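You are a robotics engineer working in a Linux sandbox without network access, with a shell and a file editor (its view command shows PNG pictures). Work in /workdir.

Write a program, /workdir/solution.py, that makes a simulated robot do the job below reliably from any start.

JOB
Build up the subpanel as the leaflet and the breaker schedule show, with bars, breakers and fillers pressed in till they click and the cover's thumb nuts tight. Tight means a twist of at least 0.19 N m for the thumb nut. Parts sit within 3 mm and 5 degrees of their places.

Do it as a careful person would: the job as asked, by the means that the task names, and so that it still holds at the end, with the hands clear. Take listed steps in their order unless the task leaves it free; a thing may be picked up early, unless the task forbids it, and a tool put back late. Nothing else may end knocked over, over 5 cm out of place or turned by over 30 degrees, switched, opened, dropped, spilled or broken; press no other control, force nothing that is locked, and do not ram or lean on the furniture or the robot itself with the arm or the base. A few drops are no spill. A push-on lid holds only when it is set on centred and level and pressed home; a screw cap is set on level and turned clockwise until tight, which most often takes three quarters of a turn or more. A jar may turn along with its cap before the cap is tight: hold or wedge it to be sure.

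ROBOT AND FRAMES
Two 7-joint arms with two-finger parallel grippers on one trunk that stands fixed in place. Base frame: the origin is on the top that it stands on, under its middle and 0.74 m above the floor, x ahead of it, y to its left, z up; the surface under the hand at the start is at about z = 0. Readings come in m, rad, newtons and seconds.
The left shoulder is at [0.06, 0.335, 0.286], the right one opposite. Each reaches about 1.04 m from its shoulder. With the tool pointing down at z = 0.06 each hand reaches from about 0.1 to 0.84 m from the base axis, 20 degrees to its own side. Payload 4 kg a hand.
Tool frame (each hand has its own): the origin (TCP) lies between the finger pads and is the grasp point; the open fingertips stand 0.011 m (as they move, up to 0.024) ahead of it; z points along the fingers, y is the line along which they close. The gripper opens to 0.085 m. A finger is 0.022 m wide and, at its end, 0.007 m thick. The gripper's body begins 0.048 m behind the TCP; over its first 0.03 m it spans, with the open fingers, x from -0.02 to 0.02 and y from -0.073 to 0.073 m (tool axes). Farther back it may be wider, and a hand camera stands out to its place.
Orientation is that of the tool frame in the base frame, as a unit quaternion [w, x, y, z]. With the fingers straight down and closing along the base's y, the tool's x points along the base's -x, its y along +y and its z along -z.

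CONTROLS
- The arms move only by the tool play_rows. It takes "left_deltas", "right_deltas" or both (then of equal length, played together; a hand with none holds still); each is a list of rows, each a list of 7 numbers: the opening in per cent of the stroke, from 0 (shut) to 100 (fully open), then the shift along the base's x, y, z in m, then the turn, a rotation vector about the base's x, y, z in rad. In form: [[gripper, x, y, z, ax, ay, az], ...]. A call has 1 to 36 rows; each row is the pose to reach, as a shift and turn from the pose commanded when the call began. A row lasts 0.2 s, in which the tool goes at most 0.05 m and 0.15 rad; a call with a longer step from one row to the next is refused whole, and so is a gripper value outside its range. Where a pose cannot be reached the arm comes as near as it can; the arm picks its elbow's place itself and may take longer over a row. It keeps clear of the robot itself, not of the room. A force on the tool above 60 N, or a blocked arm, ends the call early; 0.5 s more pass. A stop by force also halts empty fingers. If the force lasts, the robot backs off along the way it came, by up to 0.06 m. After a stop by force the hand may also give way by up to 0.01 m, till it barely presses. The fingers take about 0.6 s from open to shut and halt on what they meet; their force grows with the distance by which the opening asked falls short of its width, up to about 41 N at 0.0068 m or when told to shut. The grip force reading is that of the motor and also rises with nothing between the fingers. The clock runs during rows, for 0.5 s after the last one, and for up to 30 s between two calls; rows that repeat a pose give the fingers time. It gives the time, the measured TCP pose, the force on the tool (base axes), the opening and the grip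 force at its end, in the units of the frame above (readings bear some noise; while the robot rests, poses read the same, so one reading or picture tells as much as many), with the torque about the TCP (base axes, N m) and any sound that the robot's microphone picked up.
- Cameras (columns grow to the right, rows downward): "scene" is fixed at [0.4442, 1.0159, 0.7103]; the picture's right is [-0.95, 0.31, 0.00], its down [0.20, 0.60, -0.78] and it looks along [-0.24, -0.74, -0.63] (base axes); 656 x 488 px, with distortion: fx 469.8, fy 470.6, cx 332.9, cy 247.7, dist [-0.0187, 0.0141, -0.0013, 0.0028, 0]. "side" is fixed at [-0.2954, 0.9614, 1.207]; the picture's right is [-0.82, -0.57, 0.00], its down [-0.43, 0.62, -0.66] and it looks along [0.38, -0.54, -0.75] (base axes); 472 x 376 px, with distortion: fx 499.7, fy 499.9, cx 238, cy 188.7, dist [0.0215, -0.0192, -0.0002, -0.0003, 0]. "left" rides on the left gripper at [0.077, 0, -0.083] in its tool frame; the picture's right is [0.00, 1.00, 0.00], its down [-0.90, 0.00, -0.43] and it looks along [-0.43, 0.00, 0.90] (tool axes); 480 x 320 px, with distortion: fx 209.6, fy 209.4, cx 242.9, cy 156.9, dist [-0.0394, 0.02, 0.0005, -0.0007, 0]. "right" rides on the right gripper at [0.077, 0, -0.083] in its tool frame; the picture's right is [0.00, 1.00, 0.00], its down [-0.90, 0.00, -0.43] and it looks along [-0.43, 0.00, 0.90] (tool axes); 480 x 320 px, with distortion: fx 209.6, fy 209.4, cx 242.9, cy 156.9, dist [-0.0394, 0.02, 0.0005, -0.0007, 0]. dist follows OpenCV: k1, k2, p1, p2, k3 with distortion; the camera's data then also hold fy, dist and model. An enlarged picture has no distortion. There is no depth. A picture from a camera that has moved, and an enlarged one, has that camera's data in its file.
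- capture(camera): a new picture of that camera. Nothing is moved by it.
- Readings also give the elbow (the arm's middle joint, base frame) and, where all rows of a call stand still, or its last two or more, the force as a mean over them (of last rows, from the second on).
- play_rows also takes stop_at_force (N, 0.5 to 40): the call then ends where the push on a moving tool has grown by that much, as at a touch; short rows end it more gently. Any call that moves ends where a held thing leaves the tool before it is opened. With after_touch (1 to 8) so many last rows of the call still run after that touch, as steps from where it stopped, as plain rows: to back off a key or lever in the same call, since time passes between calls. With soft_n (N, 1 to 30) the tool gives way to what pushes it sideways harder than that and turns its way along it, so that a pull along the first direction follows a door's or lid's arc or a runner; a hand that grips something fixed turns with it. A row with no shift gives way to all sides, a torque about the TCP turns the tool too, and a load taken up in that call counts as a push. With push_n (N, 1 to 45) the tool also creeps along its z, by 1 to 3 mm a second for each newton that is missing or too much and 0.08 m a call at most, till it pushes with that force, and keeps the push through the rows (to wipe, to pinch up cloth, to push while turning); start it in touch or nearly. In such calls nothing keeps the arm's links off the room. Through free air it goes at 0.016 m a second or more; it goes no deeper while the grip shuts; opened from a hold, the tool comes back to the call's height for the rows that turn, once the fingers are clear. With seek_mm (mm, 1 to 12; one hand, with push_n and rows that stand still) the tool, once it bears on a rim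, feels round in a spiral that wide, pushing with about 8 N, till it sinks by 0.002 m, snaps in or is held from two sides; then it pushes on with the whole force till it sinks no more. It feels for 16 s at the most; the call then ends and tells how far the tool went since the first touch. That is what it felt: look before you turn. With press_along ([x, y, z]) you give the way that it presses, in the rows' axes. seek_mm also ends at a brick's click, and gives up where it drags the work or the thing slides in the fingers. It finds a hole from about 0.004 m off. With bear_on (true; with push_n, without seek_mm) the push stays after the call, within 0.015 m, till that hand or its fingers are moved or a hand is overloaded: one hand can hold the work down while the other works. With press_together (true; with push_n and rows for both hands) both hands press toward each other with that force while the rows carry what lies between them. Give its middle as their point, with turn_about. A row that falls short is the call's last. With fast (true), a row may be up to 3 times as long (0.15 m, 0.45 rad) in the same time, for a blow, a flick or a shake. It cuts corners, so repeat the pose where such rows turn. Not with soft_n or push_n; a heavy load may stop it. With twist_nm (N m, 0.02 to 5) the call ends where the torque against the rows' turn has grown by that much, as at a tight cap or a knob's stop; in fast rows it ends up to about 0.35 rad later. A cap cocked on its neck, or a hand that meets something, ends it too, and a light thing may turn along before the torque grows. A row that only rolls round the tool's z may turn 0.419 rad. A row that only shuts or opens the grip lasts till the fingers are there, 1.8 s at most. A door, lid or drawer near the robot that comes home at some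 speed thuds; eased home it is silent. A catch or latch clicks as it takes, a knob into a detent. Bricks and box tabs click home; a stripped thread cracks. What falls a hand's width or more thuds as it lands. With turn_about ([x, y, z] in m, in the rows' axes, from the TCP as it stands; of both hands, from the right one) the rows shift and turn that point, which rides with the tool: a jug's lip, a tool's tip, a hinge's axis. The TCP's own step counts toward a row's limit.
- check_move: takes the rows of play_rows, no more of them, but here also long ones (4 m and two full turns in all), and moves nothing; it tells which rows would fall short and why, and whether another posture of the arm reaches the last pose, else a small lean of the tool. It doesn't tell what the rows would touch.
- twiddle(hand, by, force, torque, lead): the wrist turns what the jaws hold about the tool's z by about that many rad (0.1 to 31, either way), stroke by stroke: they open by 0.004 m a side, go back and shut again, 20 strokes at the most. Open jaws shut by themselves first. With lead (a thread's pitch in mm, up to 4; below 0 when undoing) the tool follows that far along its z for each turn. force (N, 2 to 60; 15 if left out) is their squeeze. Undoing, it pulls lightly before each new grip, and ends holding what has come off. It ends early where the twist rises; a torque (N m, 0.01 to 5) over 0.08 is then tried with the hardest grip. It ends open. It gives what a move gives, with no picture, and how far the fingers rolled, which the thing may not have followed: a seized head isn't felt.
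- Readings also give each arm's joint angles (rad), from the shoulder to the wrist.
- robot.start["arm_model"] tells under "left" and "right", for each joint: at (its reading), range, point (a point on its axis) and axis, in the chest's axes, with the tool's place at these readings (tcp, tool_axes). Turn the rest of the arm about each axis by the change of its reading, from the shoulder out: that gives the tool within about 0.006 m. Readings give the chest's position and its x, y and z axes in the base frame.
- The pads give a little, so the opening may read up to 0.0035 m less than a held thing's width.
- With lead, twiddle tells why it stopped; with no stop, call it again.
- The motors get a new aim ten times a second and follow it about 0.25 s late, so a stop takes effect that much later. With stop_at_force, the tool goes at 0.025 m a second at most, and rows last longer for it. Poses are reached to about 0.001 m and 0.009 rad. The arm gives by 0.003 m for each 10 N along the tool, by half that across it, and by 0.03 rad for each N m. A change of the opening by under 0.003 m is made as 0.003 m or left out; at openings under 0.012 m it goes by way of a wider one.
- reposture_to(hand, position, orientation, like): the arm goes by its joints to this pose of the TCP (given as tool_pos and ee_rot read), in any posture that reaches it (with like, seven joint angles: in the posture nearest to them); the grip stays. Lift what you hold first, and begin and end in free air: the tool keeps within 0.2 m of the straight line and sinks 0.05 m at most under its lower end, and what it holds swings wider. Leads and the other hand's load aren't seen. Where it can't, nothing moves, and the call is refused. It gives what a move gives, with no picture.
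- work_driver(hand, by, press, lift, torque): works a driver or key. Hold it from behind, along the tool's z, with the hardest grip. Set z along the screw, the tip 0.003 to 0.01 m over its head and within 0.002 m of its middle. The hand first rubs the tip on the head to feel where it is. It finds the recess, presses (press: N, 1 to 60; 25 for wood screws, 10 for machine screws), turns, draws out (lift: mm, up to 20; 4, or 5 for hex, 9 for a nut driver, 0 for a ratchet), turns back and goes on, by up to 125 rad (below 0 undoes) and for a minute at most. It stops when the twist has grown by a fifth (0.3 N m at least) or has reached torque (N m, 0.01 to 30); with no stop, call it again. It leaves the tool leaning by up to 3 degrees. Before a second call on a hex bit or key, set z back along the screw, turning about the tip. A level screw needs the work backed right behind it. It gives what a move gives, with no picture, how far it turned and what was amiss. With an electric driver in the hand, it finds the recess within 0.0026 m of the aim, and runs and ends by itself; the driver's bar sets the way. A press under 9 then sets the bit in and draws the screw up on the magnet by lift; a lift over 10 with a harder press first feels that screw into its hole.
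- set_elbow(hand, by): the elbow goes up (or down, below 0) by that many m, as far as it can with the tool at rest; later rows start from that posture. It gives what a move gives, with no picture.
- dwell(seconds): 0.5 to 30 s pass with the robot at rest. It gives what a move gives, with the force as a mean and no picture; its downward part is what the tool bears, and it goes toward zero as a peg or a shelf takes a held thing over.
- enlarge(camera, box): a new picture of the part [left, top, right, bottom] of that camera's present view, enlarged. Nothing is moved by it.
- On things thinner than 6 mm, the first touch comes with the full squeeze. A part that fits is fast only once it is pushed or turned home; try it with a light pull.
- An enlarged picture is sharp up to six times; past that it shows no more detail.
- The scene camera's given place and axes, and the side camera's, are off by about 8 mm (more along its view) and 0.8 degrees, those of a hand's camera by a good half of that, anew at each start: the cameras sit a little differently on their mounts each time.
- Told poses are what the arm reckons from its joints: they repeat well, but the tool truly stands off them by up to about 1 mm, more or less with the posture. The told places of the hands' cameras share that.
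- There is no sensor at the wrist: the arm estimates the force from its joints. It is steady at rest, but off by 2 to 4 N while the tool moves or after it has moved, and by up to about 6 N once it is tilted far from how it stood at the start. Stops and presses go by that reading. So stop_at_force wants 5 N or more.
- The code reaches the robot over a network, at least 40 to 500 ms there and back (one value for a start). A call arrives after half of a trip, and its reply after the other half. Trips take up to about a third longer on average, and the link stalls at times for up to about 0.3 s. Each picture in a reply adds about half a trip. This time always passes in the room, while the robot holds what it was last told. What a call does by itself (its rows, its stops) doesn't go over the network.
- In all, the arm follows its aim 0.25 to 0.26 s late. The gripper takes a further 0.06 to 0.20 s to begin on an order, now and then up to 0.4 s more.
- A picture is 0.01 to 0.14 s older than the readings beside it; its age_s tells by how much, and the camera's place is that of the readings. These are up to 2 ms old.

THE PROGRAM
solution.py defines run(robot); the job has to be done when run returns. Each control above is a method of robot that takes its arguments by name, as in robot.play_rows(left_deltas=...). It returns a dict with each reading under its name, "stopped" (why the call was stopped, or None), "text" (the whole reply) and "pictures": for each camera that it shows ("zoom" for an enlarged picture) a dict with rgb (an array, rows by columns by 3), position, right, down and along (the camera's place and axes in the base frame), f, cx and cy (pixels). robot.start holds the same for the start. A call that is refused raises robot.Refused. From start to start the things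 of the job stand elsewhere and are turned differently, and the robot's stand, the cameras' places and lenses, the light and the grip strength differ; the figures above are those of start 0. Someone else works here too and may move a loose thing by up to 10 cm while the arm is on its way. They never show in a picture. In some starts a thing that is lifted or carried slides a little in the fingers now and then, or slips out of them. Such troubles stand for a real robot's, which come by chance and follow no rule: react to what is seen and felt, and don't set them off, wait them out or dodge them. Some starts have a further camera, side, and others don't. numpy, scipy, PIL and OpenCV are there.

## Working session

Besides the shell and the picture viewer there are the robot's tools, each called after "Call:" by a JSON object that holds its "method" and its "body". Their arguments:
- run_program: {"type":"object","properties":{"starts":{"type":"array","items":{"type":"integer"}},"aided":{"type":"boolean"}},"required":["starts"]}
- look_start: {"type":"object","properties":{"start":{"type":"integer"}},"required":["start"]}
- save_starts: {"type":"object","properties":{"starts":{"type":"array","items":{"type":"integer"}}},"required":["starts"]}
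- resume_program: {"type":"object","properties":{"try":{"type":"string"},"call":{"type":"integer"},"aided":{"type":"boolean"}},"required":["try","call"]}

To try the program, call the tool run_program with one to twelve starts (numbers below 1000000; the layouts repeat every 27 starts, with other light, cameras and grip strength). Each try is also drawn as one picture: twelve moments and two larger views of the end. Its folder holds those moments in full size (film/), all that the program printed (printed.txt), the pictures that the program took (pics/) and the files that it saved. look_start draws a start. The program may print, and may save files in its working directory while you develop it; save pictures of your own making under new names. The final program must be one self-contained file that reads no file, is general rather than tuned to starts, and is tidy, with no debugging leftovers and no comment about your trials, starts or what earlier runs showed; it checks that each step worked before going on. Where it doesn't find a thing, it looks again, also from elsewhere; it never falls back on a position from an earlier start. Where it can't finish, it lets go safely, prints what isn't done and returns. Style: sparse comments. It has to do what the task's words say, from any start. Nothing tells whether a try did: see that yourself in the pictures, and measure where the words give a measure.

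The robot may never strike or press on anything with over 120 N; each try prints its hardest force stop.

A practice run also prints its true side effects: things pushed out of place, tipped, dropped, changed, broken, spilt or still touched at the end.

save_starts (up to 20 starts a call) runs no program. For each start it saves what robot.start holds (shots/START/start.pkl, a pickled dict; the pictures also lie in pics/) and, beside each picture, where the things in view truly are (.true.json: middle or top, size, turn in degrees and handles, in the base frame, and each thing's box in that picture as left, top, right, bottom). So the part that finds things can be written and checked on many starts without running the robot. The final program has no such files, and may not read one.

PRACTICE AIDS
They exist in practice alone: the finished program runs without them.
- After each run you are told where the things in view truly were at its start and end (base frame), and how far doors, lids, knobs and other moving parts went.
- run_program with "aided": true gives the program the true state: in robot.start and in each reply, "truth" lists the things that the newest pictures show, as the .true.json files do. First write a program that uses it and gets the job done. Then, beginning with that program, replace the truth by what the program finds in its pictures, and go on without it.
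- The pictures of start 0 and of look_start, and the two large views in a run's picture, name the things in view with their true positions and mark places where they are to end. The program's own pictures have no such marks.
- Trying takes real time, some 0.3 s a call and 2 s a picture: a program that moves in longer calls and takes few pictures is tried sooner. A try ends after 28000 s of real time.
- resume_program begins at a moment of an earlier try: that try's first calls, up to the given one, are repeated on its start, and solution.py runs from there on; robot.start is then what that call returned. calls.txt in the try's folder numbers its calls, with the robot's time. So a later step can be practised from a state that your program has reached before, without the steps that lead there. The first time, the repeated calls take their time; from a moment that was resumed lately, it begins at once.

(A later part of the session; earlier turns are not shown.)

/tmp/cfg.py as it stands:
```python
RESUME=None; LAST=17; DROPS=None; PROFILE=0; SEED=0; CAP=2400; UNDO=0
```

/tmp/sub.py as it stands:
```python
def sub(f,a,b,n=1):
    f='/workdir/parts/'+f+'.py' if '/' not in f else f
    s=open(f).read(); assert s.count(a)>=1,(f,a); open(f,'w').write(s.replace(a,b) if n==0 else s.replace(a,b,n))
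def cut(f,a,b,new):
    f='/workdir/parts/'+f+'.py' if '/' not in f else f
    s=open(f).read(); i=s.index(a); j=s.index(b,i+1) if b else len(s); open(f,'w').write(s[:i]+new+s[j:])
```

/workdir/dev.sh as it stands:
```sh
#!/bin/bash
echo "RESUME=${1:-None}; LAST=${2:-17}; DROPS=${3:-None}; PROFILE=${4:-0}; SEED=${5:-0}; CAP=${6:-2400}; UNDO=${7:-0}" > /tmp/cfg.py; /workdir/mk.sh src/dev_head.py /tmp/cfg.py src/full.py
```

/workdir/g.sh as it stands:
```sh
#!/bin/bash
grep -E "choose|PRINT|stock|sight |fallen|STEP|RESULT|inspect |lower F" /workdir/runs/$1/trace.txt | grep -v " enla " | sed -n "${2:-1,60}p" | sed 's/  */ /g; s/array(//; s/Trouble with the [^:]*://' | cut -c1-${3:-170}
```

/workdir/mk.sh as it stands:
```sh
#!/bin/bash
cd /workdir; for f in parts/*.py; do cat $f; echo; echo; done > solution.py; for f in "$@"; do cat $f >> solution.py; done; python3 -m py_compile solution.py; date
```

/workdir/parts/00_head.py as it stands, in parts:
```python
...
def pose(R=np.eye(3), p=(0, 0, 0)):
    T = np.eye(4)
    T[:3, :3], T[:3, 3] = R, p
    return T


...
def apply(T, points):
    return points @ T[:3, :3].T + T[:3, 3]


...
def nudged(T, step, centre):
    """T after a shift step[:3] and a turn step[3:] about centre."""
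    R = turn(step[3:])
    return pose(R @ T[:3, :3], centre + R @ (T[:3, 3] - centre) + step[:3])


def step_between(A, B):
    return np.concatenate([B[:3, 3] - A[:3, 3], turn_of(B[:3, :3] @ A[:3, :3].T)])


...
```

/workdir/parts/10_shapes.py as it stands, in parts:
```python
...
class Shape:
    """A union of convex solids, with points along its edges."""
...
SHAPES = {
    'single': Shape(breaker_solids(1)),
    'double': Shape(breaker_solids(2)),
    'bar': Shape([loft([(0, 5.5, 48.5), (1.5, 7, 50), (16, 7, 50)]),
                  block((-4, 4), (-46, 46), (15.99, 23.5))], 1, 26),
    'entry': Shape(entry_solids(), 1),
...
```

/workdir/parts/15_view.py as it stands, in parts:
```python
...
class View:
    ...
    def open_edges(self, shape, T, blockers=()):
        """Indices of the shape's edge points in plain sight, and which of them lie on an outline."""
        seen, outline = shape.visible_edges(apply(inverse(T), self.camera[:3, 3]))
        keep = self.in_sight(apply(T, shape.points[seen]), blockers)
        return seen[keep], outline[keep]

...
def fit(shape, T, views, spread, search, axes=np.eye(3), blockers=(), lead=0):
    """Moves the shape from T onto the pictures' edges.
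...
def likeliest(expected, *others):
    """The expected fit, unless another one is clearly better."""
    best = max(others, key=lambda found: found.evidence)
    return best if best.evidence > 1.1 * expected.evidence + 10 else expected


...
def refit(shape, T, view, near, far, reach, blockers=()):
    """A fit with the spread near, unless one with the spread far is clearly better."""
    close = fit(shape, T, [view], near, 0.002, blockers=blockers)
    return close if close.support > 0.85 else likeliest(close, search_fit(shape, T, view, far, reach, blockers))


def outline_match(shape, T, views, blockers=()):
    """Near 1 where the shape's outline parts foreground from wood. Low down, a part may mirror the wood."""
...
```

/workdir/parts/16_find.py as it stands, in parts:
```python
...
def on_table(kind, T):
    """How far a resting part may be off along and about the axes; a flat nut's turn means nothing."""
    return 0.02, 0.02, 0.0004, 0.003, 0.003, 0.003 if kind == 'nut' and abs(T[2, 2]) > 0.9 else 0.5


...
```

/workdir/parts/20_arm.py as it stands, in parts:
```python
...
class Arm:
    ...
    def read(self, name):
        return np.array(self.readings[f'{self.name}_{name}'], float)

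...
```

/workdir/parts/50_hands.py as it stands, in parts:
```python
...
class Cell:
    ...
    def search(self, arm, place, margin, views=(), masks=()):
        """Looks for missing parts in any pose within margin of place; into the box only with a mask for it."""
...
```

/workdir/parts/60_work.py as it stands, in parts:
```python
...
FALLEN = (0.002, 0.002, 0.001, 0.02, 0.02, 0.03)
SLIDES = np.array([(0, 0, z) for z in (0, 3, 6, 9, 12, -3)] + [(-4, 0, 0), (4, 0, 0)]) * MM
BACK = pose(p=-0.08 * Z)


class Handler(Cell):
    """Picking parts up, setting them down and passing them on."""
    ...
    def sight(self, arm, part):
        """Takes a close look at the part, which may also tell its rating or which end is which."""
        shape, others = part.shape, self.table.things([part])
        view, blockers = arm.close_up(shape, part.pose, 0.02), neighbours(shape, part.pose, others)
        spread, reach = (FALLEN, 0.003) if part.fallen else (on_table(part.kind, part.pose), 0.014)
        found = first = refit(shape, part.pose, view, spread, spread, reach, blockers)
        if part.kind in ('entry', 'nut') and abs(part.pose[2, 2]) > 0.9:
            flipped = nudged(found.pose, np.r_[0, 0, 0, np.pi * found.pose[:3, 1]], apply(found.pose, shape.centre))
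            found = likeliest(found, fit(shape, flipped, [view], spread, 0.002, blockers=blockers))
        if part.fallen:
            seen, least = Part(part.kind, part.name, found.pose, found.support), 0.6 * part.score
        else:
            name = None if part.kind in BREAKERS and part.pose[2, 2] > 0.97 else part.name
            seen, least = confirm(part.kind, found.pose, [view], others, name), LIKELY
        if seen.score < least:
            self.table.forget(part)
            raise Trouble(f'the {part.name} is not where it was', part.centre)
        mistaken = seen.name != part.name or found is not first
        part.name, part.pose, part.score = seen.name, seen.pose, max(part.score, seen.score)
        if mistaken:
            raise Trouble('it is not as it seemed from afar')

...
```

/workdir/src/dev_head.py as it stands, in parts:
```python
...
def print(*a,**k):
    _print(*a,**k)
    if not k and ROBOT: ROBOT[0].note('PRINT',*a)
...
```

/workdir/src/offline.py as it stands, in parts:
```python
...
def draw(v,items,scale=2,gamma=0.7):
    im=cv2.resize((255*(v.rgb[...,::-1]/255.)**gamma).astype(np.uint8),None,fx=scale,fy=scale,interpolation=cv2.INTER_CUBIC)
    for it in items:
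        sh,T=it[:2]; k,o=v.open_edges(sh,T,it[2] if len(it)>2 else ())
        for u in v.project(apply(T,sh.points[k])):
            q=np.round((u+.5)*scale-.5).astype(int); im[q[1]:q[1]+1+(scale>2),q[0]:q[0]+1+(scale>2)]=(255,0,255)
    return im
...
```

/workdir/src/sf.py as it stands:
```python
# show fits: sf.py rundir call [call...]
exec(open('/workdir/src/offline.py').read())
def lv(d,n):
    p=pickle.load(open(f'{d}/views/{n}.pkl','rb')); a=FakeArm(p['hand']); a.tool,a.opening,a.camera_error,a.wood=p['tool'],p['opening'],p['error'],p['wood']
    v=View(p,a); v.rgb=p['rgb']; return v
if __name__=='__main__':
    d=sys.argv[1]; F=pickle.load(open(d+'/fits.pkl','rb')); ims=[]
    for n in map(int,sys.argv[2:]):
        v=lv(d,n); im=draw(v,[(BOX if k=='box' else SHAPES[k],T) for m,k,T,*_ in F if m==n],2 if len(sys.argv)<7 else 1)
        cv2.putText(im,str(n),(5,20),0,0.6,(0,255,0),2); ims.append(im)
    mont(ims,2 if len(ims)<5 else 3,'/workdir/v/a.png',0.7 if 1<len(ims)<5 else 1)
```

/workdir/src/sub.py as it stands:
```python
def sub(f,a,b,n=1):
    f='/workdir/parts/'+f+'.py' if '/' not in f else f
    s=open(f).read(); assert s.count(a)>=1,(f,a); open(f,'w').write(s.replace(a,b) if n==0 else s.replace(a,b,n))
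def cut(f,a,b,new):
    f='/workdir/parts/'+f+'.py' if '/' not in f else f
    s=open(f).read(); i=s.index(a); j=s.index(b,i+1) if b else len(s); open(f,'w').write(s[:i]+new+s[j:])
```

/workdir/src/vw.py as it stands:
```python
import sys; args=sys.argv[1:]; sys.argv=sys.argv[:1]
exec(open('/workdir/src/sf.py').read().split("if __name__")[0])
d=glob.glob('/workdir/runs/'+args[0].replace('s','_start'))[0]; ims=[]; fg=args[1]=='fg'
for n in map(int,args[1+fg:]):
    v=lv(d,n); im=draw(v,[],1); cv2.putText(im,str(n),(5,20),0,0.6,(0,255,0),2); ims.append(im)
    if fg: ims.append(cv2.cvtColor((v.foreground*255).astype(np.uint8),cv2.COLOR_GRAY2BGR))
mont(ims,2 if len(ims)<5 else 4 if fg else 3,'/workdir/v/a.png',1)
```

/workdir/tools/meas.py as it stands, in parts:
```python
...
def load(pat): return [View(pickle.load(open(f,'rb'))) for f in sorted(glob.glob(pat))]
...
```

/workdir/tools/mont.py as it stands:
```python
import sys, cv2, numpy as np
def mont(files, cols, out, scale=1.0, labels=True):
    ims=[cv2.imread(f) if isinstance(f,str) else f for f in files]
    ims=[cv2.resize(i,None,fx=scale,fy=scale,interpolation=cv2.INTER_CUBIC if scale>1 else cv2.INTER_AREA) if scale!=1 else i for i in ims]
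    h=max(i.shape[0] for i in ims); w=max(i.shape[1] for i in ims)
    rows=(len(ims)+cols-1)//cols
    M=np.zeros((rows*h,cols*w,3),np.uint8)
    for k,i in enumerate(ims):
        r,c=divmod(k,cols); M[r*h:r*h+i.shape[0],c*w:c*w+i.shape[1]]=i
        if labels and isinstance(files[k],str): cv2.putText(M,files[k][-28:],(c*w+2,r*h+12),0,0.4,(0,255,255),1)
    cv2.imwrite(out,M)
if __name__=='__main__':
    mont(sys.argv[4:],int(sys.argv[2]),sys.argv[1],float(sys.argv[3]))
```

View /workdir/v/a.png

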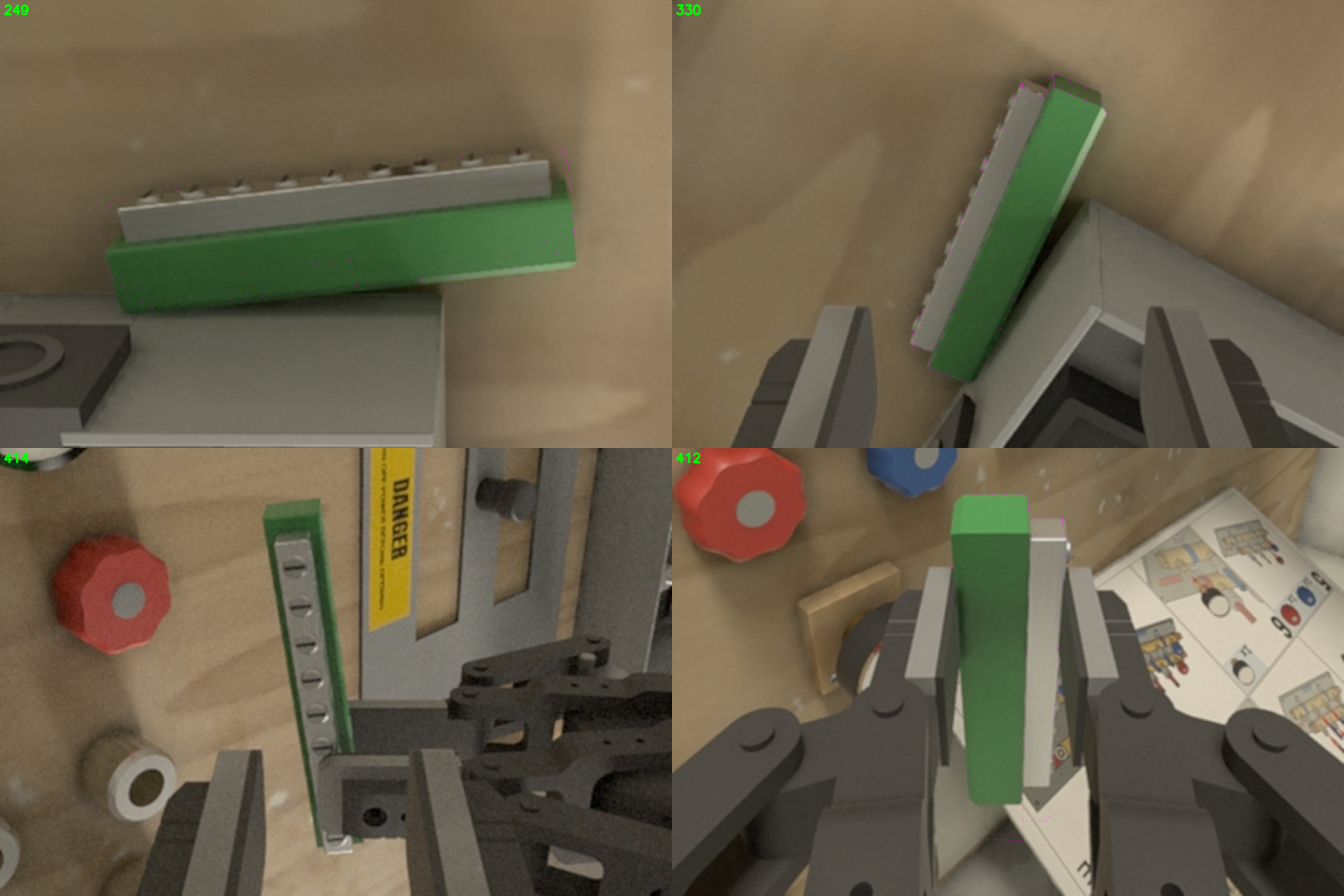

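```bash
cd /workdir && ./mk.sh && cat src/offline.py | head -50; cat > src/t25.py <<'E'
import sys; sys.argv=sys.argv[:1]
exec(open('/workdir/src/sf.py').read().split("if __name__")[0])
import gzip
d='/workdir/runs/030_start100'; F=pickle.load(open(d+'/fits.pkl','rb'))
st=pickle.load(gzip.open(d+'/state_3.pkl','rb')); built=Shape.__new__(Shape); vars(built).update(st['built']); box=st['table']['box']
ims=[]
for n in (249,330):
    v=lv(d,n); T=[f for f in F if f[0]==n][0][3]; sh=SHAPES['bar']; bl=[(built,box)]
    print(T.round(3))
    for spread,reach in ((on_table('bar',T),0.014),(FALLEN,0.003)):
        f=refit(sh,T,v,spread,spread,reach,bl); print(n,f.support,f.evidence,(step_between(T,f.pose)*1000).round(1),outline_match(sh,f.pose,[v],bl),len(v.open_edges(sh,T,bl)[0]),len(v.open_edges(sh,T)[0]))
    ims.append(draw(v,[(sh,T)],2)); ims.append(draw(v,[(built,box)],2))
mont(ims,2,'/workdir/v/a.png',0.7)
E
OMP_NUM_THREADS=1 python3 src/t25.py
```

```text
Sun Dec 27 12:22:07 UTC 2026
import pickle,sys,glob,json,time
sys.path.insert(0,'/workdir/tools')
from mont import mont
for f in sorted(glob.glob('/workdir/parts/*.py')): exec(compile(open(f).read(),f,'exec'))
np.set_printoptions(precision=2,suppress=True,linewidth=170)
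class Fake:
    class Refused(Exception): pass
    def __init__(s,start): s.start=start
class FakeArm:
    def __init__(s,name): s.name=name; s.camera_error=np.eye(4)
def load_views(d,arms=None,name='views.pkl'):
    arms=arms or {n:FakeArm(n) for n in('left','right')}; V=[]
    for p in pickle.load(open(f'{d}/{name}','rb')):
        a=arms[p['hand']]; a.tool,a.opening=p['tool'],p['opening']; v=View(p,a); v.rgb=p['rgb']; v.d=p; V.append(v)
    for a in arms.values():
        if not hasattr(a,'wood'): a.wood=wood_tone([v for v in V if v.arm is a][:18])
    return V,arms
def draw(v,items,scale=2,gamma=0.7):
    im=cv2.resize((255*(v.rgb[...,::-1]/255.)**gamma).astype(np.uint8),None,fx=scale,fy=scale,interpolation=cv2.INTER_CUBIC)
    for it in items:
        sh,T=it[:2]; k,o=v.open_edges(sh,T,it[2] if len(it)>2 else ())
        for u in v.project(apply(T,sh.points[k])):
            q=np.round((u+.5)*scale-.5).astype(int); im[q[1]:q[1]+1+(scale>2),q[0]:q[0]+1+(scale>2)]=(255,0,255)
    return im
def yaw_of(T): return np.degrees(np.arctan2(-T[0,1],T[1,1]))
KIND={'cable entry':'entry','subpanel cover':'cover','double breaker':'double','single breaker':'single','neutral bar':'bar','ground bar':'bar','filler plate':'filler','thumb nut':'nut'}
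def load_run(d):
    V,arms=load_views(d); out=pickle.load(open(d+'/out.pkl','rb'))
    for n,a in arms.items(): a.camera_error,a.box=out[n]
    return V,arms,pickle.load(open(d+'/start.pkl','rb'))
def upgrade(s):
    if not isinstance(s.planes,list): s.planes=np.split(s.planes,s.first[1:]); s.balls=np.array([ball(x) for x in s.solids])
[[-0.   -0.11 -0.99  0.4 ]
 [-0.    0.99 -0.11 -0.64]
 [ 1.    0.   -0.    0.01]
 [ 0.    0.    0.    1.  ]]
249 0.4886860976348052 20.944156837463375 [-10.6  -1.3   0.1  -0.1  -0.1   4.7] 0.3426216083869178 147 147
249 0.3602880247823008 8.621187543869013 [-0.8 -0.   0.3 -7.8 -1.8  5.5] 0.6614733975347098 147 147
[[-0.1   0.12  0.99  0.38]
 [-0.01 -0.99  0.12 -0.64]
 [ 0.99  0.    0.1   0.01]
 [ 0.    0.    0.    1.  ]]
330 0.42377223547582415 31.314375575383508 [ 0.3 -0.2  0.1  0.1  0.4  5.6] 0.855252098983884 252 255
330 0.4539049255989286 38.93794617652894 [ 0.3 -0.2  0.4 -0.4 15.3  5.9] 0.855196997811155 252 255
```

View /workdir/v/a.png

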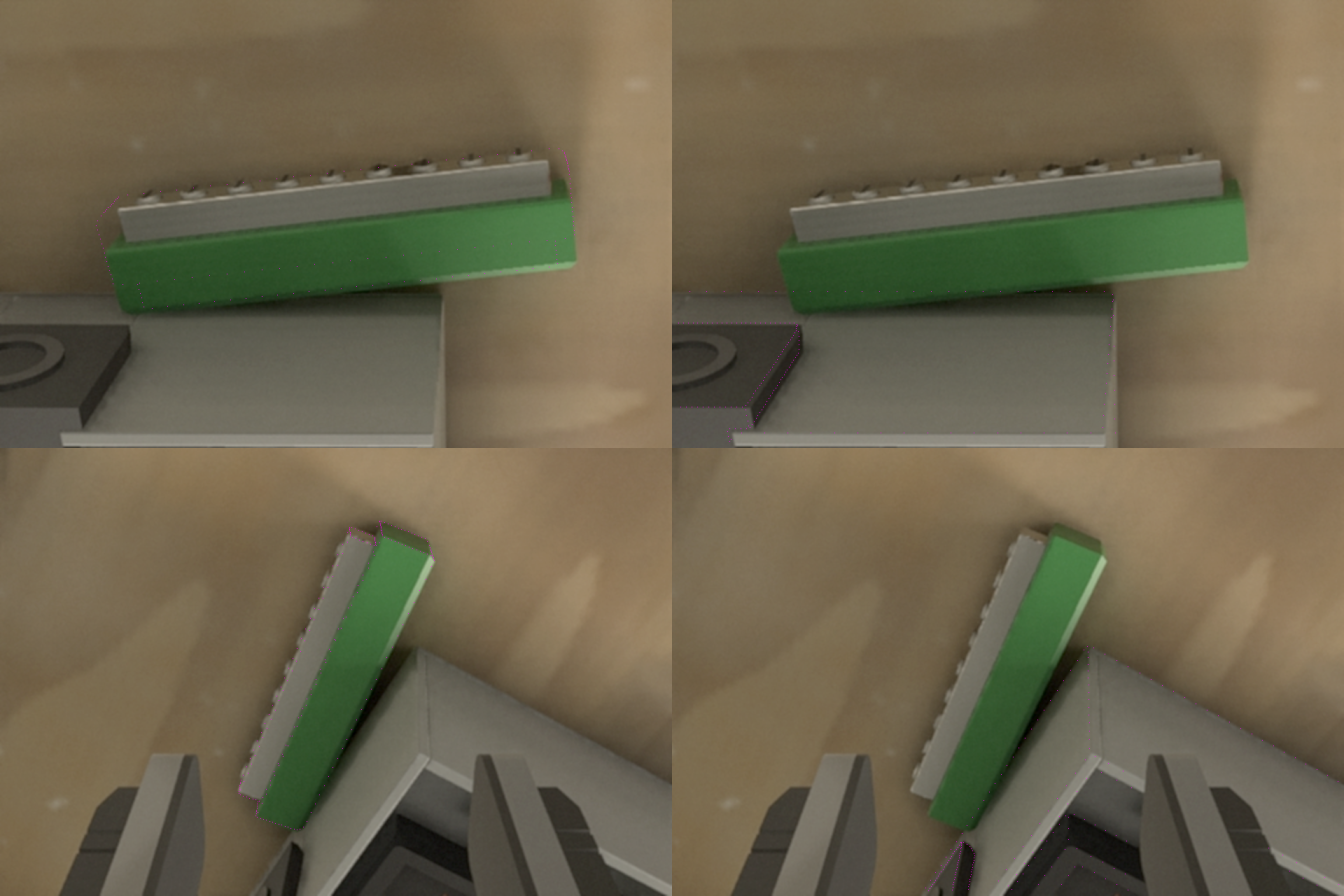

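```bash
cd /workdir && cat > /tmp/e.py <<'E'
exec(open('/workdir/src/sub.py').read())
sub('60_work',"""        if part.kind in ('entry', 'nut') and abs(part.pose[2, 2]) > 0.9:
            flipped = nudged(found.pose, np.r_[0, 0, 0, np.pi * found.pose[:3, 1]], apply(found.pose, shape.centre))
            found = likeliest(found, fit(shape, flipped, [view], spread, 0.002, blockers=blockers))
""","""        if part.kind in LOOKS_ALIKE and abs(part.pose[2, :3] @ LOOKS_ALIKE[part.kind]) > 0.9:
            flipped = nudged(part.pose, np.r_[0, 0, 0, np.pi * part.pose[:3, 1]], part.centre)
            found = likeliest(found, refit(shape, flipped, view, spread, spread, reach, blockers))
""")
sub('60_work',"0.6 * part.score","min(0.6 * part.score, 0.4)")
sub('60_work',"BACK = pose(p=-0.08 * Z)\n","""BACK = pose(p=-0.08 * Z)
# With this axis upright, a part looks much the same from afar when turned over about its y.
LOOKS_ALIKE = {'entry': Z, 'nut': Z, 'bar': X}
""")
E
python3 /tmp/e.py; cat > src/t26.py <<'E'
# replay the flip decision of every recorded sight of an entry, nut or bar
import sys; ds=sys.argv[1:]; sys.argv=sys.argv[:1]
exec(open('/workdir/src/sf.py').read().split("if __name__")[0])
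for d in ds:
    F=pickle.load(open(d+'/fits.pkl','rb')); lines={int(l.split()[0]):l for l in open(d+'/trace.txt') if l[0].isdigit()}
    for n,kind,T,prior,_ in F:
        if kind in LOOKS_ALIKE and prior is not None and 'sight' in lines.get(n,'') and abs(prior[2,:3]@LOOKS_ALIKE[kind])>0.9:
            v=lv(d,n); sh=SHAPES[kind]; sp=on_table(kind,prior)
            a=refit(sh,prior,v,sp,sp,0.014); fl=nudged(prior,np.r_[0,0,0,np.pi*prior[:3,1]],apply(prior,sh.centre)); b=refit(sh,fl,v,sp,sp,0.014)
            print(d[-12:],n,kind,'%.2f %.0f | %.2f %.0f'%(a.support,a.evidence,b.support,b.evidence),'FLIP' if likeliest(a,b) is b else '', 'was flipped' if (T[:3,2]@prior[:3,2])<0 else '')
E
OMP_NUM_THREADS=1 timeout 570 python3 src/t26.py runs/030_start100 runs/030_start60 runs/028_start37 runs/028_start76 runs/027_start33 runs/027_start49 runs/027_start70 runs/027_start73
```

```text
030_start100 131 entry 0.85 125 | 0.42 41  
030_start100 146 entry 0.84 209 | 0.58 133  
030_start100 170 entry 0.80 194 | 0.56 124  
030_start100 202 bar 0.77 96 | 0.65 62  
030_start100 249 bar 0.38 11 | 0.58 61 FLIP 
030_start100 330 bar 0.43 34 | 0.45 26  
030_start100 375 bar 0.53 59 | 0.42 21  
030_start100 392 bar 0.70 82 | 0.67 66  
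030_start100 405 bar 0.79 87 | 0.60 53  
030_start100 431 bar 0.79 87 | 0.62 57  
030_start100 479 bar 0.73 77 | 0.63 58  
030_start100 1123 nut 0.75 51 | 0.34 7  
030_start100 1138 nut 0.66 40 | 0.41 18  
030_start100 1176 nut 0.65 38 | 0.39 15  
030_start100 1189 nut 0.71 45 | 0.40 17  
/030_start60 135 entry 0.78 179 | 0.47 89  
/030_start60 151 entry 0.86 167 | 0.48 85  
/030_start60 179 entry 0.95 219 | 0.59 132  
/030_start60 204 entry 0.89 185 | 0.54 110  
/030_start60 229 bar 0.81 91 | 0.64 61  
/030_start60 272 bar 0.96 138 | 0.61 54  
/030_start60 761 nut 0.78 53 | 0.41 18  
/030_start60 800 nut 0.73 48 | 0.43 22  
/028_start37 138 entry 0.98 194 | 0.62 140  
/028_start37 164 entry 0.89 187 | 0.54 112  
/028_start37 216 entry 0.77 173 | 0.53 114  
/028_start37 237 entry 0.84 211 | 0.58 135  
/028_start37 261 bar 0.86 96 | 0.42 31  
/028_start37 269 bar 0.83 95 | 0.65 62  
/028_start37 329 bar 0.92 110 | 0.63 60  
/028_start37 864 nut 0.82 57 | 0.42 21  
/028_start37 907 nut 0.65 38 | 0.37 11  
/028_start37 942 nut 0.61 34 | 0.34 7  
/028_start37 971 nut 0.65 38 | 0.40 16  
/028_start37 1004 nut 0.71 44 | 0.42 20  
/028_start37 1034 nut 0.69 42 | 0.43 22  
/028_start37 1063 nut 0.73 48 | 0.20 -17  
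/028_start37 1092 nut 0.81 57 | 0.32 3  
/028_start76 143 entry 0.67 88 | 0.31 6  
/028_start76 159 entry 0.95 221 | 0.61 139  
/028_start76 184 entry 0.86 194 | 0.57 122  
/028_start76 206 bar 0.83 107 | 0.55 45  
/028_start76 242 bar 0.70 105 | 0.37 10  
/028_start76 251 bar 0.76 82 | 0.63 59  
/028_start76 711 nut 0.73 49 | 0.32 4  
/028_start76 731 nut 0.71 46 | 0.39 15  
/028_start76 766 nut 0.64 38 | 0.38 14  
/028_start76 800 nut 0.73 48 | 0.38 14  
/027_start33 133 entry 0.89 204 | 0.55 124  
/027_start33 155 entry 0.93 190 | 0.52 100  
/027_start33 517 entry 0.44 46 | 0.42 56  
/027_start33 820 entry 0.97 159 | 0.45 60  
/027_start33 836 entry 0.93 192 | 0.53 106  
/027_start33 864 bar 0.35 10 | 0.38 14  
/027_start33 990 bar 0.30 -1 | 0.37 11 FLIP 
/027_start33 1149 bar 0.80 89 | 0.63 59  
/027_start33 1184 bar 0.85 99 | 0.63 58  
/027_start49 92 entry 0.71 97 | 0.32 6  
/027_start49 108 entry 0.88 177 | 0.52 102  
/027_start49 133 entry 0.77 161 | 0.50 94  
/027_start49 463 entry 0.32 6 | 0.28 -7  
/027_start49 727 entry 0.49 71 | 0.46 82  
/027_start70 92 entry 0.58 84 | 0.41 53  
/027_start70 107 entry 0.87 176 | 0.53 105  
/027_start70 128 entry 0.94 219 | 0.60 136  
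/027_start70 149 bar 0.65 91 | 0.41 20  
/027_start70 157 bar 0.88 104 | 0.66 65  
/027_start70 172 bar 0.86 100 | 0.63 59  
/027_start70 221 bar 0.93 113 | 0.64 59  
/027_start73 83 entry 0.86 130 | 0.43 46  
/027_start73 101 entry 0.96 222 | 0.64 153  
/027_start73 122 entry 0.90 212 | 0.57 129  
/027_start73 144 bar 0.83 95 | 0.66 64  
/027_start73 191 bar 0.68 83 | 0.36 8  
/027_start73 199 bar 0.80 88 | 0.64 60  
```

```bash
cd /workdir && ./dev.sh None 17 None 0 0 2600 0; df -h /workdir | tail -1
```

```text
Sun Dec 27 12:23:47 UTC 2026
/dev/vda        252G  6.5G   75G   8% /
```

Call:
{"method": "run_program", "body": {"starts": [124,129,119,108], "aided": true}}

```text
start 124: the program ran to its end; ended at 2116 s after 898 calls; force stops 0; side effects: none; picture: runs/031_start124/film.png
truly, at the start (base frame, m): cable entry middle [0.185, -0.189, 0.017], turned -108.0 degrees; cable entry middle [0.153, -0.354, 0.017], turned -25.0 degrees; subpanel cover middle [0.403, -0.305, 0.016], turned 84.0 degrees; double breaker middle [0.539, -0.916, 0.025], turned -43.0 degrees; single breaker middle [0.498, -0.784, 0.012], turned -86.0 degrees; single breaker middle [0.041, -0.913, 0.012], turned -151.0 degrees; single breaker middle [0.022, -0.799, 0.012], turned 79.0 degrees; single breaker middle [0.219, -0.844, 0.012], turned 119.0 degrees; double breaker middle [0.421, -1.011, 0.025], turned 74.0 degrees; single breaker middle [0.337, -0.792, 0.012], turned -58.0 degrees; single breaker middle [0.213, -0.765, 0.012], turned -74.0 degrees; neutral bar middle [0.11, -0.466, 0.007], turned -81.0 degrees; ground bar middle [0.114, -0.582, 0.007], turned -174.0 degrees; filler plate middle [0.293, -0.911, 0.012], turned 34.0 degrees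; thumb nut middle [0.241, -1.024, 0.008], turned 40.0 degrees; filler plate middle [0.449, -0.918, 0.012], turned 168.0 degrees
truly, at the end (base frame, m): cable entry middle [0.424, -0.63, 0.044], turned 90.0 degrees; cable entry middle [0.424, -0.53, 0.044], turned 90.0 degrees; subpanel cover middle [0.32, -0.579, 0.077], turned -90.0 degrees; double breaker middle [0.359, -0.529, 0.051], turned -90.0 degrees; single breaker middle [0.281, -0.618, 0.051], turned 90.0 degrees; single breaker middle [0.281, -0.643, 0.051], turned 90.0 degrees; single breaker middle [0.359, -0.618, 0.051], turned -90.0 degrees; single breaker middle [0.281, -0.542, 0.051], turned -90.0 degrees; double breaker middle [0.281, -0.58, 0.051], turned -90.0 degrees; single breaker middle [0.359, -0.567, 0.051], turned -90.0 degrees; single breaker middle [0.359, -0.593, 0.051], turned -90.0 degrees; neutral bar middle [0.32, -0.482, 0.015], turned -90.0 degrees; ground bar middle [0.32, -0.678, 0.015], turned -90.0 degrees; filler plate middle [0.359, -0.643, 0.07], turned -89.0 degrees; thumb nut middle [0.32, -0.701, 0.071], turned -23.0 degrees; filler plate middle [0.281, -0.516, 0.07], turned 90.0 degrees
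Trouble with the neutral bar: the other hand missed the neutral bar
Trouble with the cover: the cover slipped out of the fingers
The subpanel is built up.

start 129: the program ran to its end; ended at 1983 s after 758 calls; force stops 0; side effects: none; picture: runs/031_start129/film.png
truly, at the start (base frame, m): cable entry middle [0.16, -0.094, 0.017], turned -87.0 degrees; cable entry middle [0.144, -0.547, 0.017], turned -136.0 degrees; subpanel cover middle [0.353, -0.26, 0.016], turned -180.0 degrees; double breaker middle [0.262, -0.86, 0.025], turned -103.0 degrees; single breaker middle [0.437, -0.583, 0.012], turned -12.0 degrees; single breaker middle [0.48, -0.857, 0.012], turned 105.0 degrees; single breaker middle [0.039, -0.718, 0.012], turned -172.0 degrees; single breaker middle [0.231, -0.731, 0.012], turned -98.0 degrees; double breaker middle [0.29, -1.004, 0.025], turned -97.0 degrees; single breaker middle [0.436, -0.969, 0.012], turned -169.0 degrees; single breaker middle [0.415, -0.443, 0.012], turned -35.0 degrees; neutral bar middle [0.114, -0.182, 0.007], turned -24.0 degrees; ground bar middle [-0.007, -0.939, 0.007], turned 91.0 degrees; filler plate middle [0.104, -1.007, 0.012], turned 40.0 degrees; thumb nut middle [0.08, -0.848, 0.008], turned -115.0 degrees; filler plate middle [0.359, -0.714, 0.012], turned -155.0 degrees
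truly, at the end (base frame, m): cable entry middle [0.374, -0.48, 0.044], turned 90.0 degrees; cable entry middle [0.274, -0.637, 0.016], turned 18.0 degrees; subpanel cover middle [0.353, -0.26, 0.016], turned -180.0 degrees; double breaker middle [0.262, -0.86, 0.025], turned -103.0 degrees; single breaker middle [0.437, -0.583, 0.012], turned -12.0 degrees; single breaker middle [0.48, -0.857, 0.012], turned 105.0 degrees; single breaker middle [0.039, -0.718, 0.012], turned -172.0 degrees; single breaker middle [0.231, -0.731, 0.012], turned -98.0 degrees; double breaker middle [0.29, -1.004, 0.025], turned -97.0 degrees; single breaker middle [0.436, -0.969, 0.012], turned -169.0 degrees; single breaker middle [0.415, -0.443, 0.012], turned -35.0 degrees; neutral bar middle [0.114, -0.182, 0.007], turned -24.0 degrees; ground bar middle [-0.007, -0.939, 0.007], turned 91.0 degrees; filler plate middle [0.104, -1.007, 0.012], turned 40.0 degrees; thumb nut middle [0.08, -0.848, 0.008], turned -115.0 degrees; filler plate middle [0.359, -0.714, 0.012], turned -155.0 degrees
Trouble with the cable entry: the cable entry slipped out of the fingers
Trouble with the cable entry: the cable entry is not where it was
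Trouble with the cable entry: the fingers missed the cable entry
Trouble with the cable entry: the cable entry is not where it was
Trouble with the cable entry: no cable entry is seen
Trouble with the cable entry: the cable entry is not where it was
Trouble with the cable entry: no cable entry is seen
Trouble with the cable entry: the cable entry is not where it was
Trouble with the cable entry: the cable entry is not where it was
Trouble with the cable entry: no cable entry is seen
Trouble with the cable entry: no cable entry is seen
Trouble with the cable entry: there is no way to take the cable entry
Trouble with the cable entry: no cable entry is seen
Not done: cable entry, neutral bar, ground bar, 60 A breaker, 15 A breaker, 20 A breaker, 10 A breaker, 20 A breaker, 30 A breaker, 15 A breaker, 20 A breaker, cover, filler, filler, thumb nut, thumb nut

start 119: the program ran to its end; ended at 2515 s after 954 calls; force stops 0; side effects: none; picture: runs/031_start119/film.png
truly, at the start (base frame, m): cable entry middle [0.046, -0.109, 0.017], turned -65.0 degrees; cable entry middle [0.3, -0.085, 0.017], turned -126.0 degrees; subpanel cover middle [0.353, -0.26, 0.016], turned -180.0 degrees; double breaker middle [0.444, -0.577, 0.025], turned 137.0 degrees; single breaker middle [0.257, -0.721, 0.012], turned -87.0 degrees; single breaker middle [0.094, -0.805, 0.012], turned 21.0 degrees; single breaker middle [0.058, -0.638, 0.012], turned -117.0 degrees; single breaker middle [0.241, -0.829, 0.012], turned -91.0 degrees; double breaker middle [0.433, -0.704, 0.025], turned -32.0 degrees; single breaker middle [0.314, -0.993, 0.012], turned -51.0 degrees; single breaker middle [0.451, -0.445, 0.012], turned -143.0 degrees; neutral bar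 middle [0.083, -0.443, 0.007], turned 65.0 degrees; ground bar middle [0.13, -0.993, 0.007], turned 45.0 degrees; filler plate middle [0.478, -0.861, 0.012], turned 13.0 degrees; thumb nut middle [0.358, -0.859, 0.008], turned -92.0 degrees; filler plate middle [0.34, -0.774, 0.012], turned -180.0 degrees
truly, at the end (base frame, m): cable entry middle [0.374, -0.58, 0.044], turned 90.0 degrees; cable entry middle [0.374, -0.48, 0.044], turned 90.0 degrees; subpanel cover middle [0.269, -0.531, 0.077], turned 90.0 degrees; double breaker middle [0.309, -0.479, 0.051], turned -90.0 degrees; single breaker middle [0.309, -0.517, 0.051], turned -90.0 degrees; single breaker middle [0.231, -0.593, 0.051], turned -90.0 degrees; single breaker middle [0.309, -0.568, 0.051], turned -90.0 degrees; single breaker middle [0.231, -0.492, 0.051], turned -90.0 degrees; double breaker middle [0.231, -0.53, 0.051], turned 90.0 degrees; single breaker middle [0.231, -0.568, 0.051], turned 90.0 degrees; single breaker middle [0.309, -0.543, 0.051], turned -90.0 degrees; neutral bar middle [0.27, -0.432, 0.015], turned 90.0 degrees; ground bar middle [0.27, -0.628, 0.015], turned 90.0 degrees; filler plate middle [0.23, -0.467, 0.07], turned 90.0 degrees; thumb nut middle [0.27, -0.409, 0.071], turned 35.0 degrees; filler plate middle [0.308, -0.594, 0.07], turned 90.0 degrees
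Trouble with the ground bar: the ground bar slipped out of the fingers
Trouble with the 20 A breaker: the 20 A breaker slipped out of the fingers
Trouble with the 20 A breaker: the 20 A breaker slipped out of the fingers
Trouble with the 30 A breaker: the 30 A breaker slipped out of the fingers
Trouble with the 20 A breaker: the 20 A breaker slipped out of the fingers
Trouble with the thumb nut: the thumb nut slipped out of the fingers
The subpanel is built up.

start 108: the program ran to its end; ended at 1846 s after 686 calls; force stops 0; side effects: none; picture: runs/031_start108/film.png
truly, at the start (base frame, m): cable entry middle [0.186, 0.512, 0.017], turned 34.0 degrees; cable entry middle [0.36, 0.561, 0.017], turned -59.0 degrees; subpanel cover middle [0.378, 0.378, 0.016], turned 174.0 degrees; double breaker middle [0.291, -0.302, 0.025], turned -112.0 degrees; single breaker middle [0.317, -0.181, 0.012], turned 3.0 degrees; single breaker middle [0.163, 0.063, 0.012], turned 106.0 degrees; single breaker middle [0.397, -0.086, 0.012], turned 85.0 degrees; single breaker middle [0.5, -0.319, 0.012], turned -124.0 degrees; double breaker middle [0.421, -0.249, 0.025], turned -90.0 degrees; single breaker middle [0.072, -0.096, 0.012], turned -169.0 degrees; single breaker middle [0.554, -0.161, 0.012], turned 35.0 degrees; neutral bar middle [0.119, 0.215, 0.007], turned 105.0 degrees; ground bar middle [0.501, -0.04, 0.007], turned 150.0 degrees; filler plate middle [0.101, -0.238, 0.012], turned 63.0 degrees; thumb nut middle [0.168, -0.025, 0.008], turned -75.0 degrees; filler plate middle [0.297, -0.087, 0.012], turned 96.0 degrees
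truly, at the end (base frame, m): cable entry middle [0.424, 0.17, 0.044], turned -90.0 degrees; cable entry middle [0.424, 0.07, 0.044], turned 90.0 degrees; subpanel cover middle [0.32, 0.12, 0.077], turned -90.0 degrees; double breaker middle [0.359, 0.171, 0.051], turned -90.0 degrees; single breaker middle [0.359, 0.133, 0.051], turned -90.0 degrees; single breaker middle [0.359, 0.107, 0.051], turned -90.0 degrees; single breaker middle [0.359, 0.082, 0.051], turned -90.0 degrees; single breaker middle [0.281, 0.057, 0.051], turned -90.0 degrees; double breaker middle [0.281, 0.12, 0.051], turned -90.0 degrees; single breaker middle [0.281, 0.082, 0.051], turned -90.0 degrees; single breaker middle [0.281, 0.158, 0.051], turned -90.0 degrees; neutral bar middle [0.32, 0.218, 0.015], turned 90.0 degrees; ground bar middle [0.32, 0.022, 0.015], turned -90.0 degrees; filler plate middle [0.281, 0.183, 0.07], turned -90.0 degrees; thumb nut middle [0.32, 0.241, 0.071], turned -159.0 degrees; filler plate middle [0.359, 0.056, 0.07], turned -90.0 degrees
The subpanel is built up.
```

```bash
cd /workdir; ./g.sh 031_start129 1,90 200; for r in 124 119 108 129; do tail -2 runs/031_start$r/trace.txt | tr '\n' ' '; echo; done
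```

```text
 STEP 0 cable entry
 choose ('cable entry', [ 0.14, -0.55, 0.02]), 'drag', 'right')
 sight cable entry [-0.4 -0.6 -0.1 0.1 -0. -1.7] score 1.88 true-est [1. 0.2 0.8] z0.017 tilt 0 yaw -136.0
 choose ('cable entry', [ 0.13, -0.52, 0.02]), 'set down', 'right')
 sight cable entry [ 2.1 -2.6 -0.1 -0. -0.1 0.4] score 1.85 true-est [ 0.9 -0.2 0.9] z0.017 tilt 0 yaw -136.0
 choose ('cable entry', [ 0.1 , -0.65, 0.02]), 'seat', 'right')
 sight cable entry [ 0.5 0.8 -0.2 0.1 -0. 1. ] score 1.76 true-est [1.5 0.2 0.3] z0.017 tilt 0 yaw -89.0
 PRINT  the cable entry slipped out of the fingers
 stock missing {} [('ca', 385, -510, 17, 1.25)]
 choose ('cable entry', [ 0.39, -0.51, 0.02]), 'drag', 'right')
 sight cable entry [0. 0. 0. 0. 0. 0.] the cable entry is not where it was true-est [-113. -124. 1.1] z0.018 tilt 108 yaw 31.0
 PRINT  the cable entry is not where it was
 stock missing {'cable entry': 1} []
 stock missing {'cable entry': 1} []
 fallen cable entry 13s [103.94 1.87 18.5 ] up [ 0.14 0.94 -0.3 ] support 0.55 true-est [ 1. -0.3 0.3] z0.018 tilt 108 yaw 31.0
 choose ('cable entry', [ 0.27, -0.63, 0.02]), 'set down', 'right')
 sight cable entry [-1.1 -0.2 0. 0.2 -0.1 0.2] score 0.70 true-est [ 2. -0.1 0.3] z0.018 tilt 108 yaw 31.0
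 PRINT  the fingers missed the cable entry
 stock missing {} [('ca', 98, -421, 19, 1.26)]
 choose ('cable entry', [ 0.16, -0.1 , 0.02]), 'seat', 'right')
 sight cable entry [-0.3 -0.1 -0.2 -0. 0.1 4.5] score 1.76 true-est [0.7 0.7 0.3] z0.017 tilt 0 yaw -87.0
 inspect True cable entry [ 0.6 -0.3 0.2 0.1 0.1 -0.2] support 0.86 | seat true-est [ 2.4 -0.1 0.9] z0.044 tilt 0 yaw 90.0
 STEP 1 cable entry
 choose ('cable entry', [ 0.1 , -0.42, 0.02]), 'set down', 'right')
 sight cable entry [0. 0. 0. 0. 0. 0.] the cable entry is not where it was true-est [ 175.5 -216.2 -3. ] z0.016 tilt 103 yaw 18.0
 PRINT  the cable entry is not where it was
 stock missing {'cable entry': 1} []
 stock missing {'cable entry': 1} []
 fallen cable entry 14s not found
 fallen cable entry 16s not found
 fallen cable entry 8s not found
 stock missing {'cable entry': 1} []
 fallen cable entry 15s not found
 choose no cable entry is seen
 PRINT  no cable entry is seen
 stock missing {} [('ne', 115, -182, 7, 1.05), ('ca', 442, 32, 7, 1.01)]
 choose ('cable entry', [0.44, 0.03, 0.01]), 'set down', 'right')
 sight cable entry [0. 0. 0. 0. 0. 0.] the cable entry is not where it was true-est [ -67.7 -512.4 37.4] z0.044 tilt 0 yaw 90.0
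 PRINT  the cable entry is not where it was
 stock missing {'cable entry': 1} []
 stock missing {'cable entry': 1} []
 fallen cable entry 15s not found
 stock missing {'cable entry': 1} []
 fallen cable entry 10s not found
 choose no cable entry is seen
 PRINT  no cable entry is seen
 stock missing {} [('ca', 196, -385, 17, 0.98)]
 choose ('cable entry', [ 0.2 , -0.39, 0.02]), 'set down', 'left')
 sight cable entry [0. 0. 0. 0. 0. 0.] the cable entry is not where it was true-est [177.6 -95. 27.1] z0.044 tilt 0 yaw 90.0
 PRINT  the cable entry is not where it was
 stock missing {'cable entry': 1} []
 stock missing {} [('ca', 268, 11, 7, 1.25)]
 choose ('cable entry', [0.27, 0.01, 0.01]), 'drag', 'left')
 sight cable entry [0. 0. 0. 0. 0. 0.] the cable entry is not where it was true-est [ 106.4 -490.8 37.4] z0.044 tilt 0 yaw 90.0
 PRINT  the cable entry is not where it was
 stock missing {'cable entry': 1} []
 stock missing {'cable entry': 1} []
 fallen cable entry 13s not found
 stock missing {'cable entry': 1} []
 choose no cable entry is seen
 PRINT  no cable entry is seen
 stock missing {'cable entry': 1} []
 fallen cable entry 13s not found
 choose no cable entry is seen
 PRINT  no cable entry is seen
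 stock missing {} [('ca', 687, 32, 7, 0.92)]
 choose there is no way to take the cable entry
 PRINT  there is no way to take the cable entry
 stock missing {'cable entry': 1} []
 stock missing {'cable entry': 1} []
 stock missing {'cable entry': 1} []
 choose no cable entry is seen
 PRINT  no cable entry is seen
 PRINT Not done: cable entry, neutral bar, ground bar, 60 A breaker, 15 A breaker, 20 A breaker, 10 A breaker, 20 A breaker, 30 A breaker, 15 A breaker, 20 A breaker, cover, filler, filler, thumb nut,
    cpu 192     real 1372 1091 
    cpu 239     real 1520 1189 
    cpu 151     real 1111 900 
    cpu 615     real 1511 819 
```

```bash
cd /workdir && for r in runs/02[3-9]* runs/03*; do grep -E "stock missing.*\[\(|sight |PRINT" $r/trace.txt | grep -v " enla " | awk -v r=$r '/stock missing/{s=$0; next} /sight/{ if(s!=""){ t=($0 ~ /not where/)?"PHANTOM":"ok"; sub(/.*\} /,"",s); print r, s, t, $2,$3; s=""} }'; done | cut -c6-130 | awk '{print}' | column -c 200 | head -70
```

```text
bash: column: command not found
grep: runs/024_start35/trace.txt: No such file or directory
```

```bash
cd /workdir && grep -n -B12 "stock missing {} \[('ca', \(385\|98\)" runs/031_start129/trace.txt | grep -E "enla|stock|fingers|feel|close" | cut -c1-160; grep -B8 "fingers missed" runs/031_start129/trace.txt | cut -c1-220
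```

```text
171-162 373s play r feel<pick<bring p[ 100.5 -646.2   38.6] F[0. 0. 1.] w22.0 
172-163 375s play r set_grip<close<pick p[ 100.5 -646.7   38.7] F[0. 0. 1.] w13.3 
175-    lower the cable entry slipped out of the fingers 
176-    PRINT Trouble with the cable entry: the cable entry slipped out of the fingers
179-168 0s enla r view_from<look<look_around 
181-170 0s enla r view_from<look<look_around 
182:    stock missing {} [('ca', 385, -510, 17, 1.25)]
223-203 488s play r feel<pick<bring p[ 268.6 -630.2   37.8] F[1. 0. 0.] w58.1 
224-204 490s play r set_grip<close<pick p[ 269.3 -630.9   39. ] F[ 1. -0.  3.] w40.3 
225-205 491s play r set_grip<close<pick p[ 268.8 -630.8   37.4] F[ 0.  0. -1.] w58.1 
227-    PRINT Trouble with the cable entry: the fingers missed the cable entry
230-209 0s enla r view_from<look<look_around 
232-211 0s enla r view_from<look<look_around 
233:    stock missing {} [('ca', 98, -421, 19, 1.26)]
200 0s chec r can_follow<reach<pick 
201 0s enla r close_up<sight<pick 
    sight cable entry [-1.1 -0.2  0.   0.2 -0.1  0.2] score 0.70 true-est [ 2.  -0.1  0.3] z0.018 tilt 108 yaw 31.0
202 484s play r pick<bring<install p[ 269.1 -630.8  108.2] F[1. 0. 0.] w58.1 
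203 488s play r feel<pick<bring p[ 268.6 -630.2   37.8] F[1. 0. 0.] w58.1 
204 490s play r set_grip<close<pick p[ 269.3 -630.9   39. ] F[ 1. -0.  3.] w40.3 
205 491s play r set_grip<close<pick p[ 268.8 -630.8   37.4] F[ 0.  0. -1.] w58.1 
206 492s play r rise<pick<bring p[ 268.9 -631.   138.9] F[ 1.  1. -1.] w58.1 
    PRINT Trouble with the cable entry: the fingers missed the cable entry
```

```bash
cd /workdir && cat > /tmp/ph.py <<'E'
import glob,re,pickle,numpy as np
rows=[]
for d in sorted(glob.glob('/workdir/runs/02[3-9]*')+glob.glob('/workdir/runs/03*')):
    try: L=open(d+'/trace.txt').read().splitlines()
    except: continue
    for i,l in enumerate(L):
        if 'stock missing' in l and '[(' in l:
            src=next((x for x in L[i::-1] if ' enla ' in x),''); src='around' if 'look_around' in src else 'survey'
            for nm,x,y,z,s in eval(l[l.index('[('):]):
                res='?'
                for j in range(i,len(L)):
                    m=re.search(r"choose \('(.*?)', array\(\[(.*?)\]",L[j])
                    if m:
                        c=np.array([float(v) for v in m.group(2).split(',')])*1000
                        if np.hypot(c[0]-x,c[1]-y)<12:
                            k=next((q for q in L[j:] if q.startswith('    sight')),''); res='PHANTOM' if 'not where' in k else 'ok'; break
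                rows.append((src,res,s,nm,d[-12:]))
for src in('around','survey'):
    for res in('ok','PHANTOM','?'): print(src,res,' '.join(f'{s:.2f}{n}' for a,b,s,n,_ in sorted(rows,key=lambda r:r[2]) if a==src and b==res))
E
python3 /tmp/ph.py; OMP_NUM_THREADS=1 python3 src/vw.py 031s129 168 170 209 211
```

```text
around ok 1.39gr 1.45gr 1.4620 1.46ne 1.4620 1.4920 1.5020 1.5020 1.51gr 1.5520 1.5520 1.5820 1.60gr 1.6120 1.61fi 1.63ne 1.63fi 1.63th 1.6420 1.6410 1.6420 1.6520 1.66ne 1.6760 1.67th 1.6915 1.7130 1.73th 1.73th 1.7615 1.77ne 1.7920 1.8015 1.8030 1.8415 1.93co
around PHANTOM 0.9220 0.9620 1.22ne 1.25ca 1.25ca 1.26ca 1.31ca 1.63ca
around ? 0.9410 0.9515 0.9610 0.9815 1.00ca 1.0320 1.0420 1.11ca 1.15ca 1.31ca 1.3620 1.69ca 1.73ne 1.73ne 1.74ne 1.74ne 1.76ne 1.77th 1.82th
survey ok 1.21ne 1.37ca 1.61th 1.67th
survey PHANTOM 0.91ca 0.92ca 0.93ca 0.97ca 0.98ca 1.01ca 1.07ca 1.11ca 1.12ca 1.4160
survey ? 0.91th 0.92ca 0.9520 0.9620 0.9610 0.98ca 1.00fi 1.00th 1.05th 1.05ne 1.10th 1.1915 1.26th 1.32fi
```

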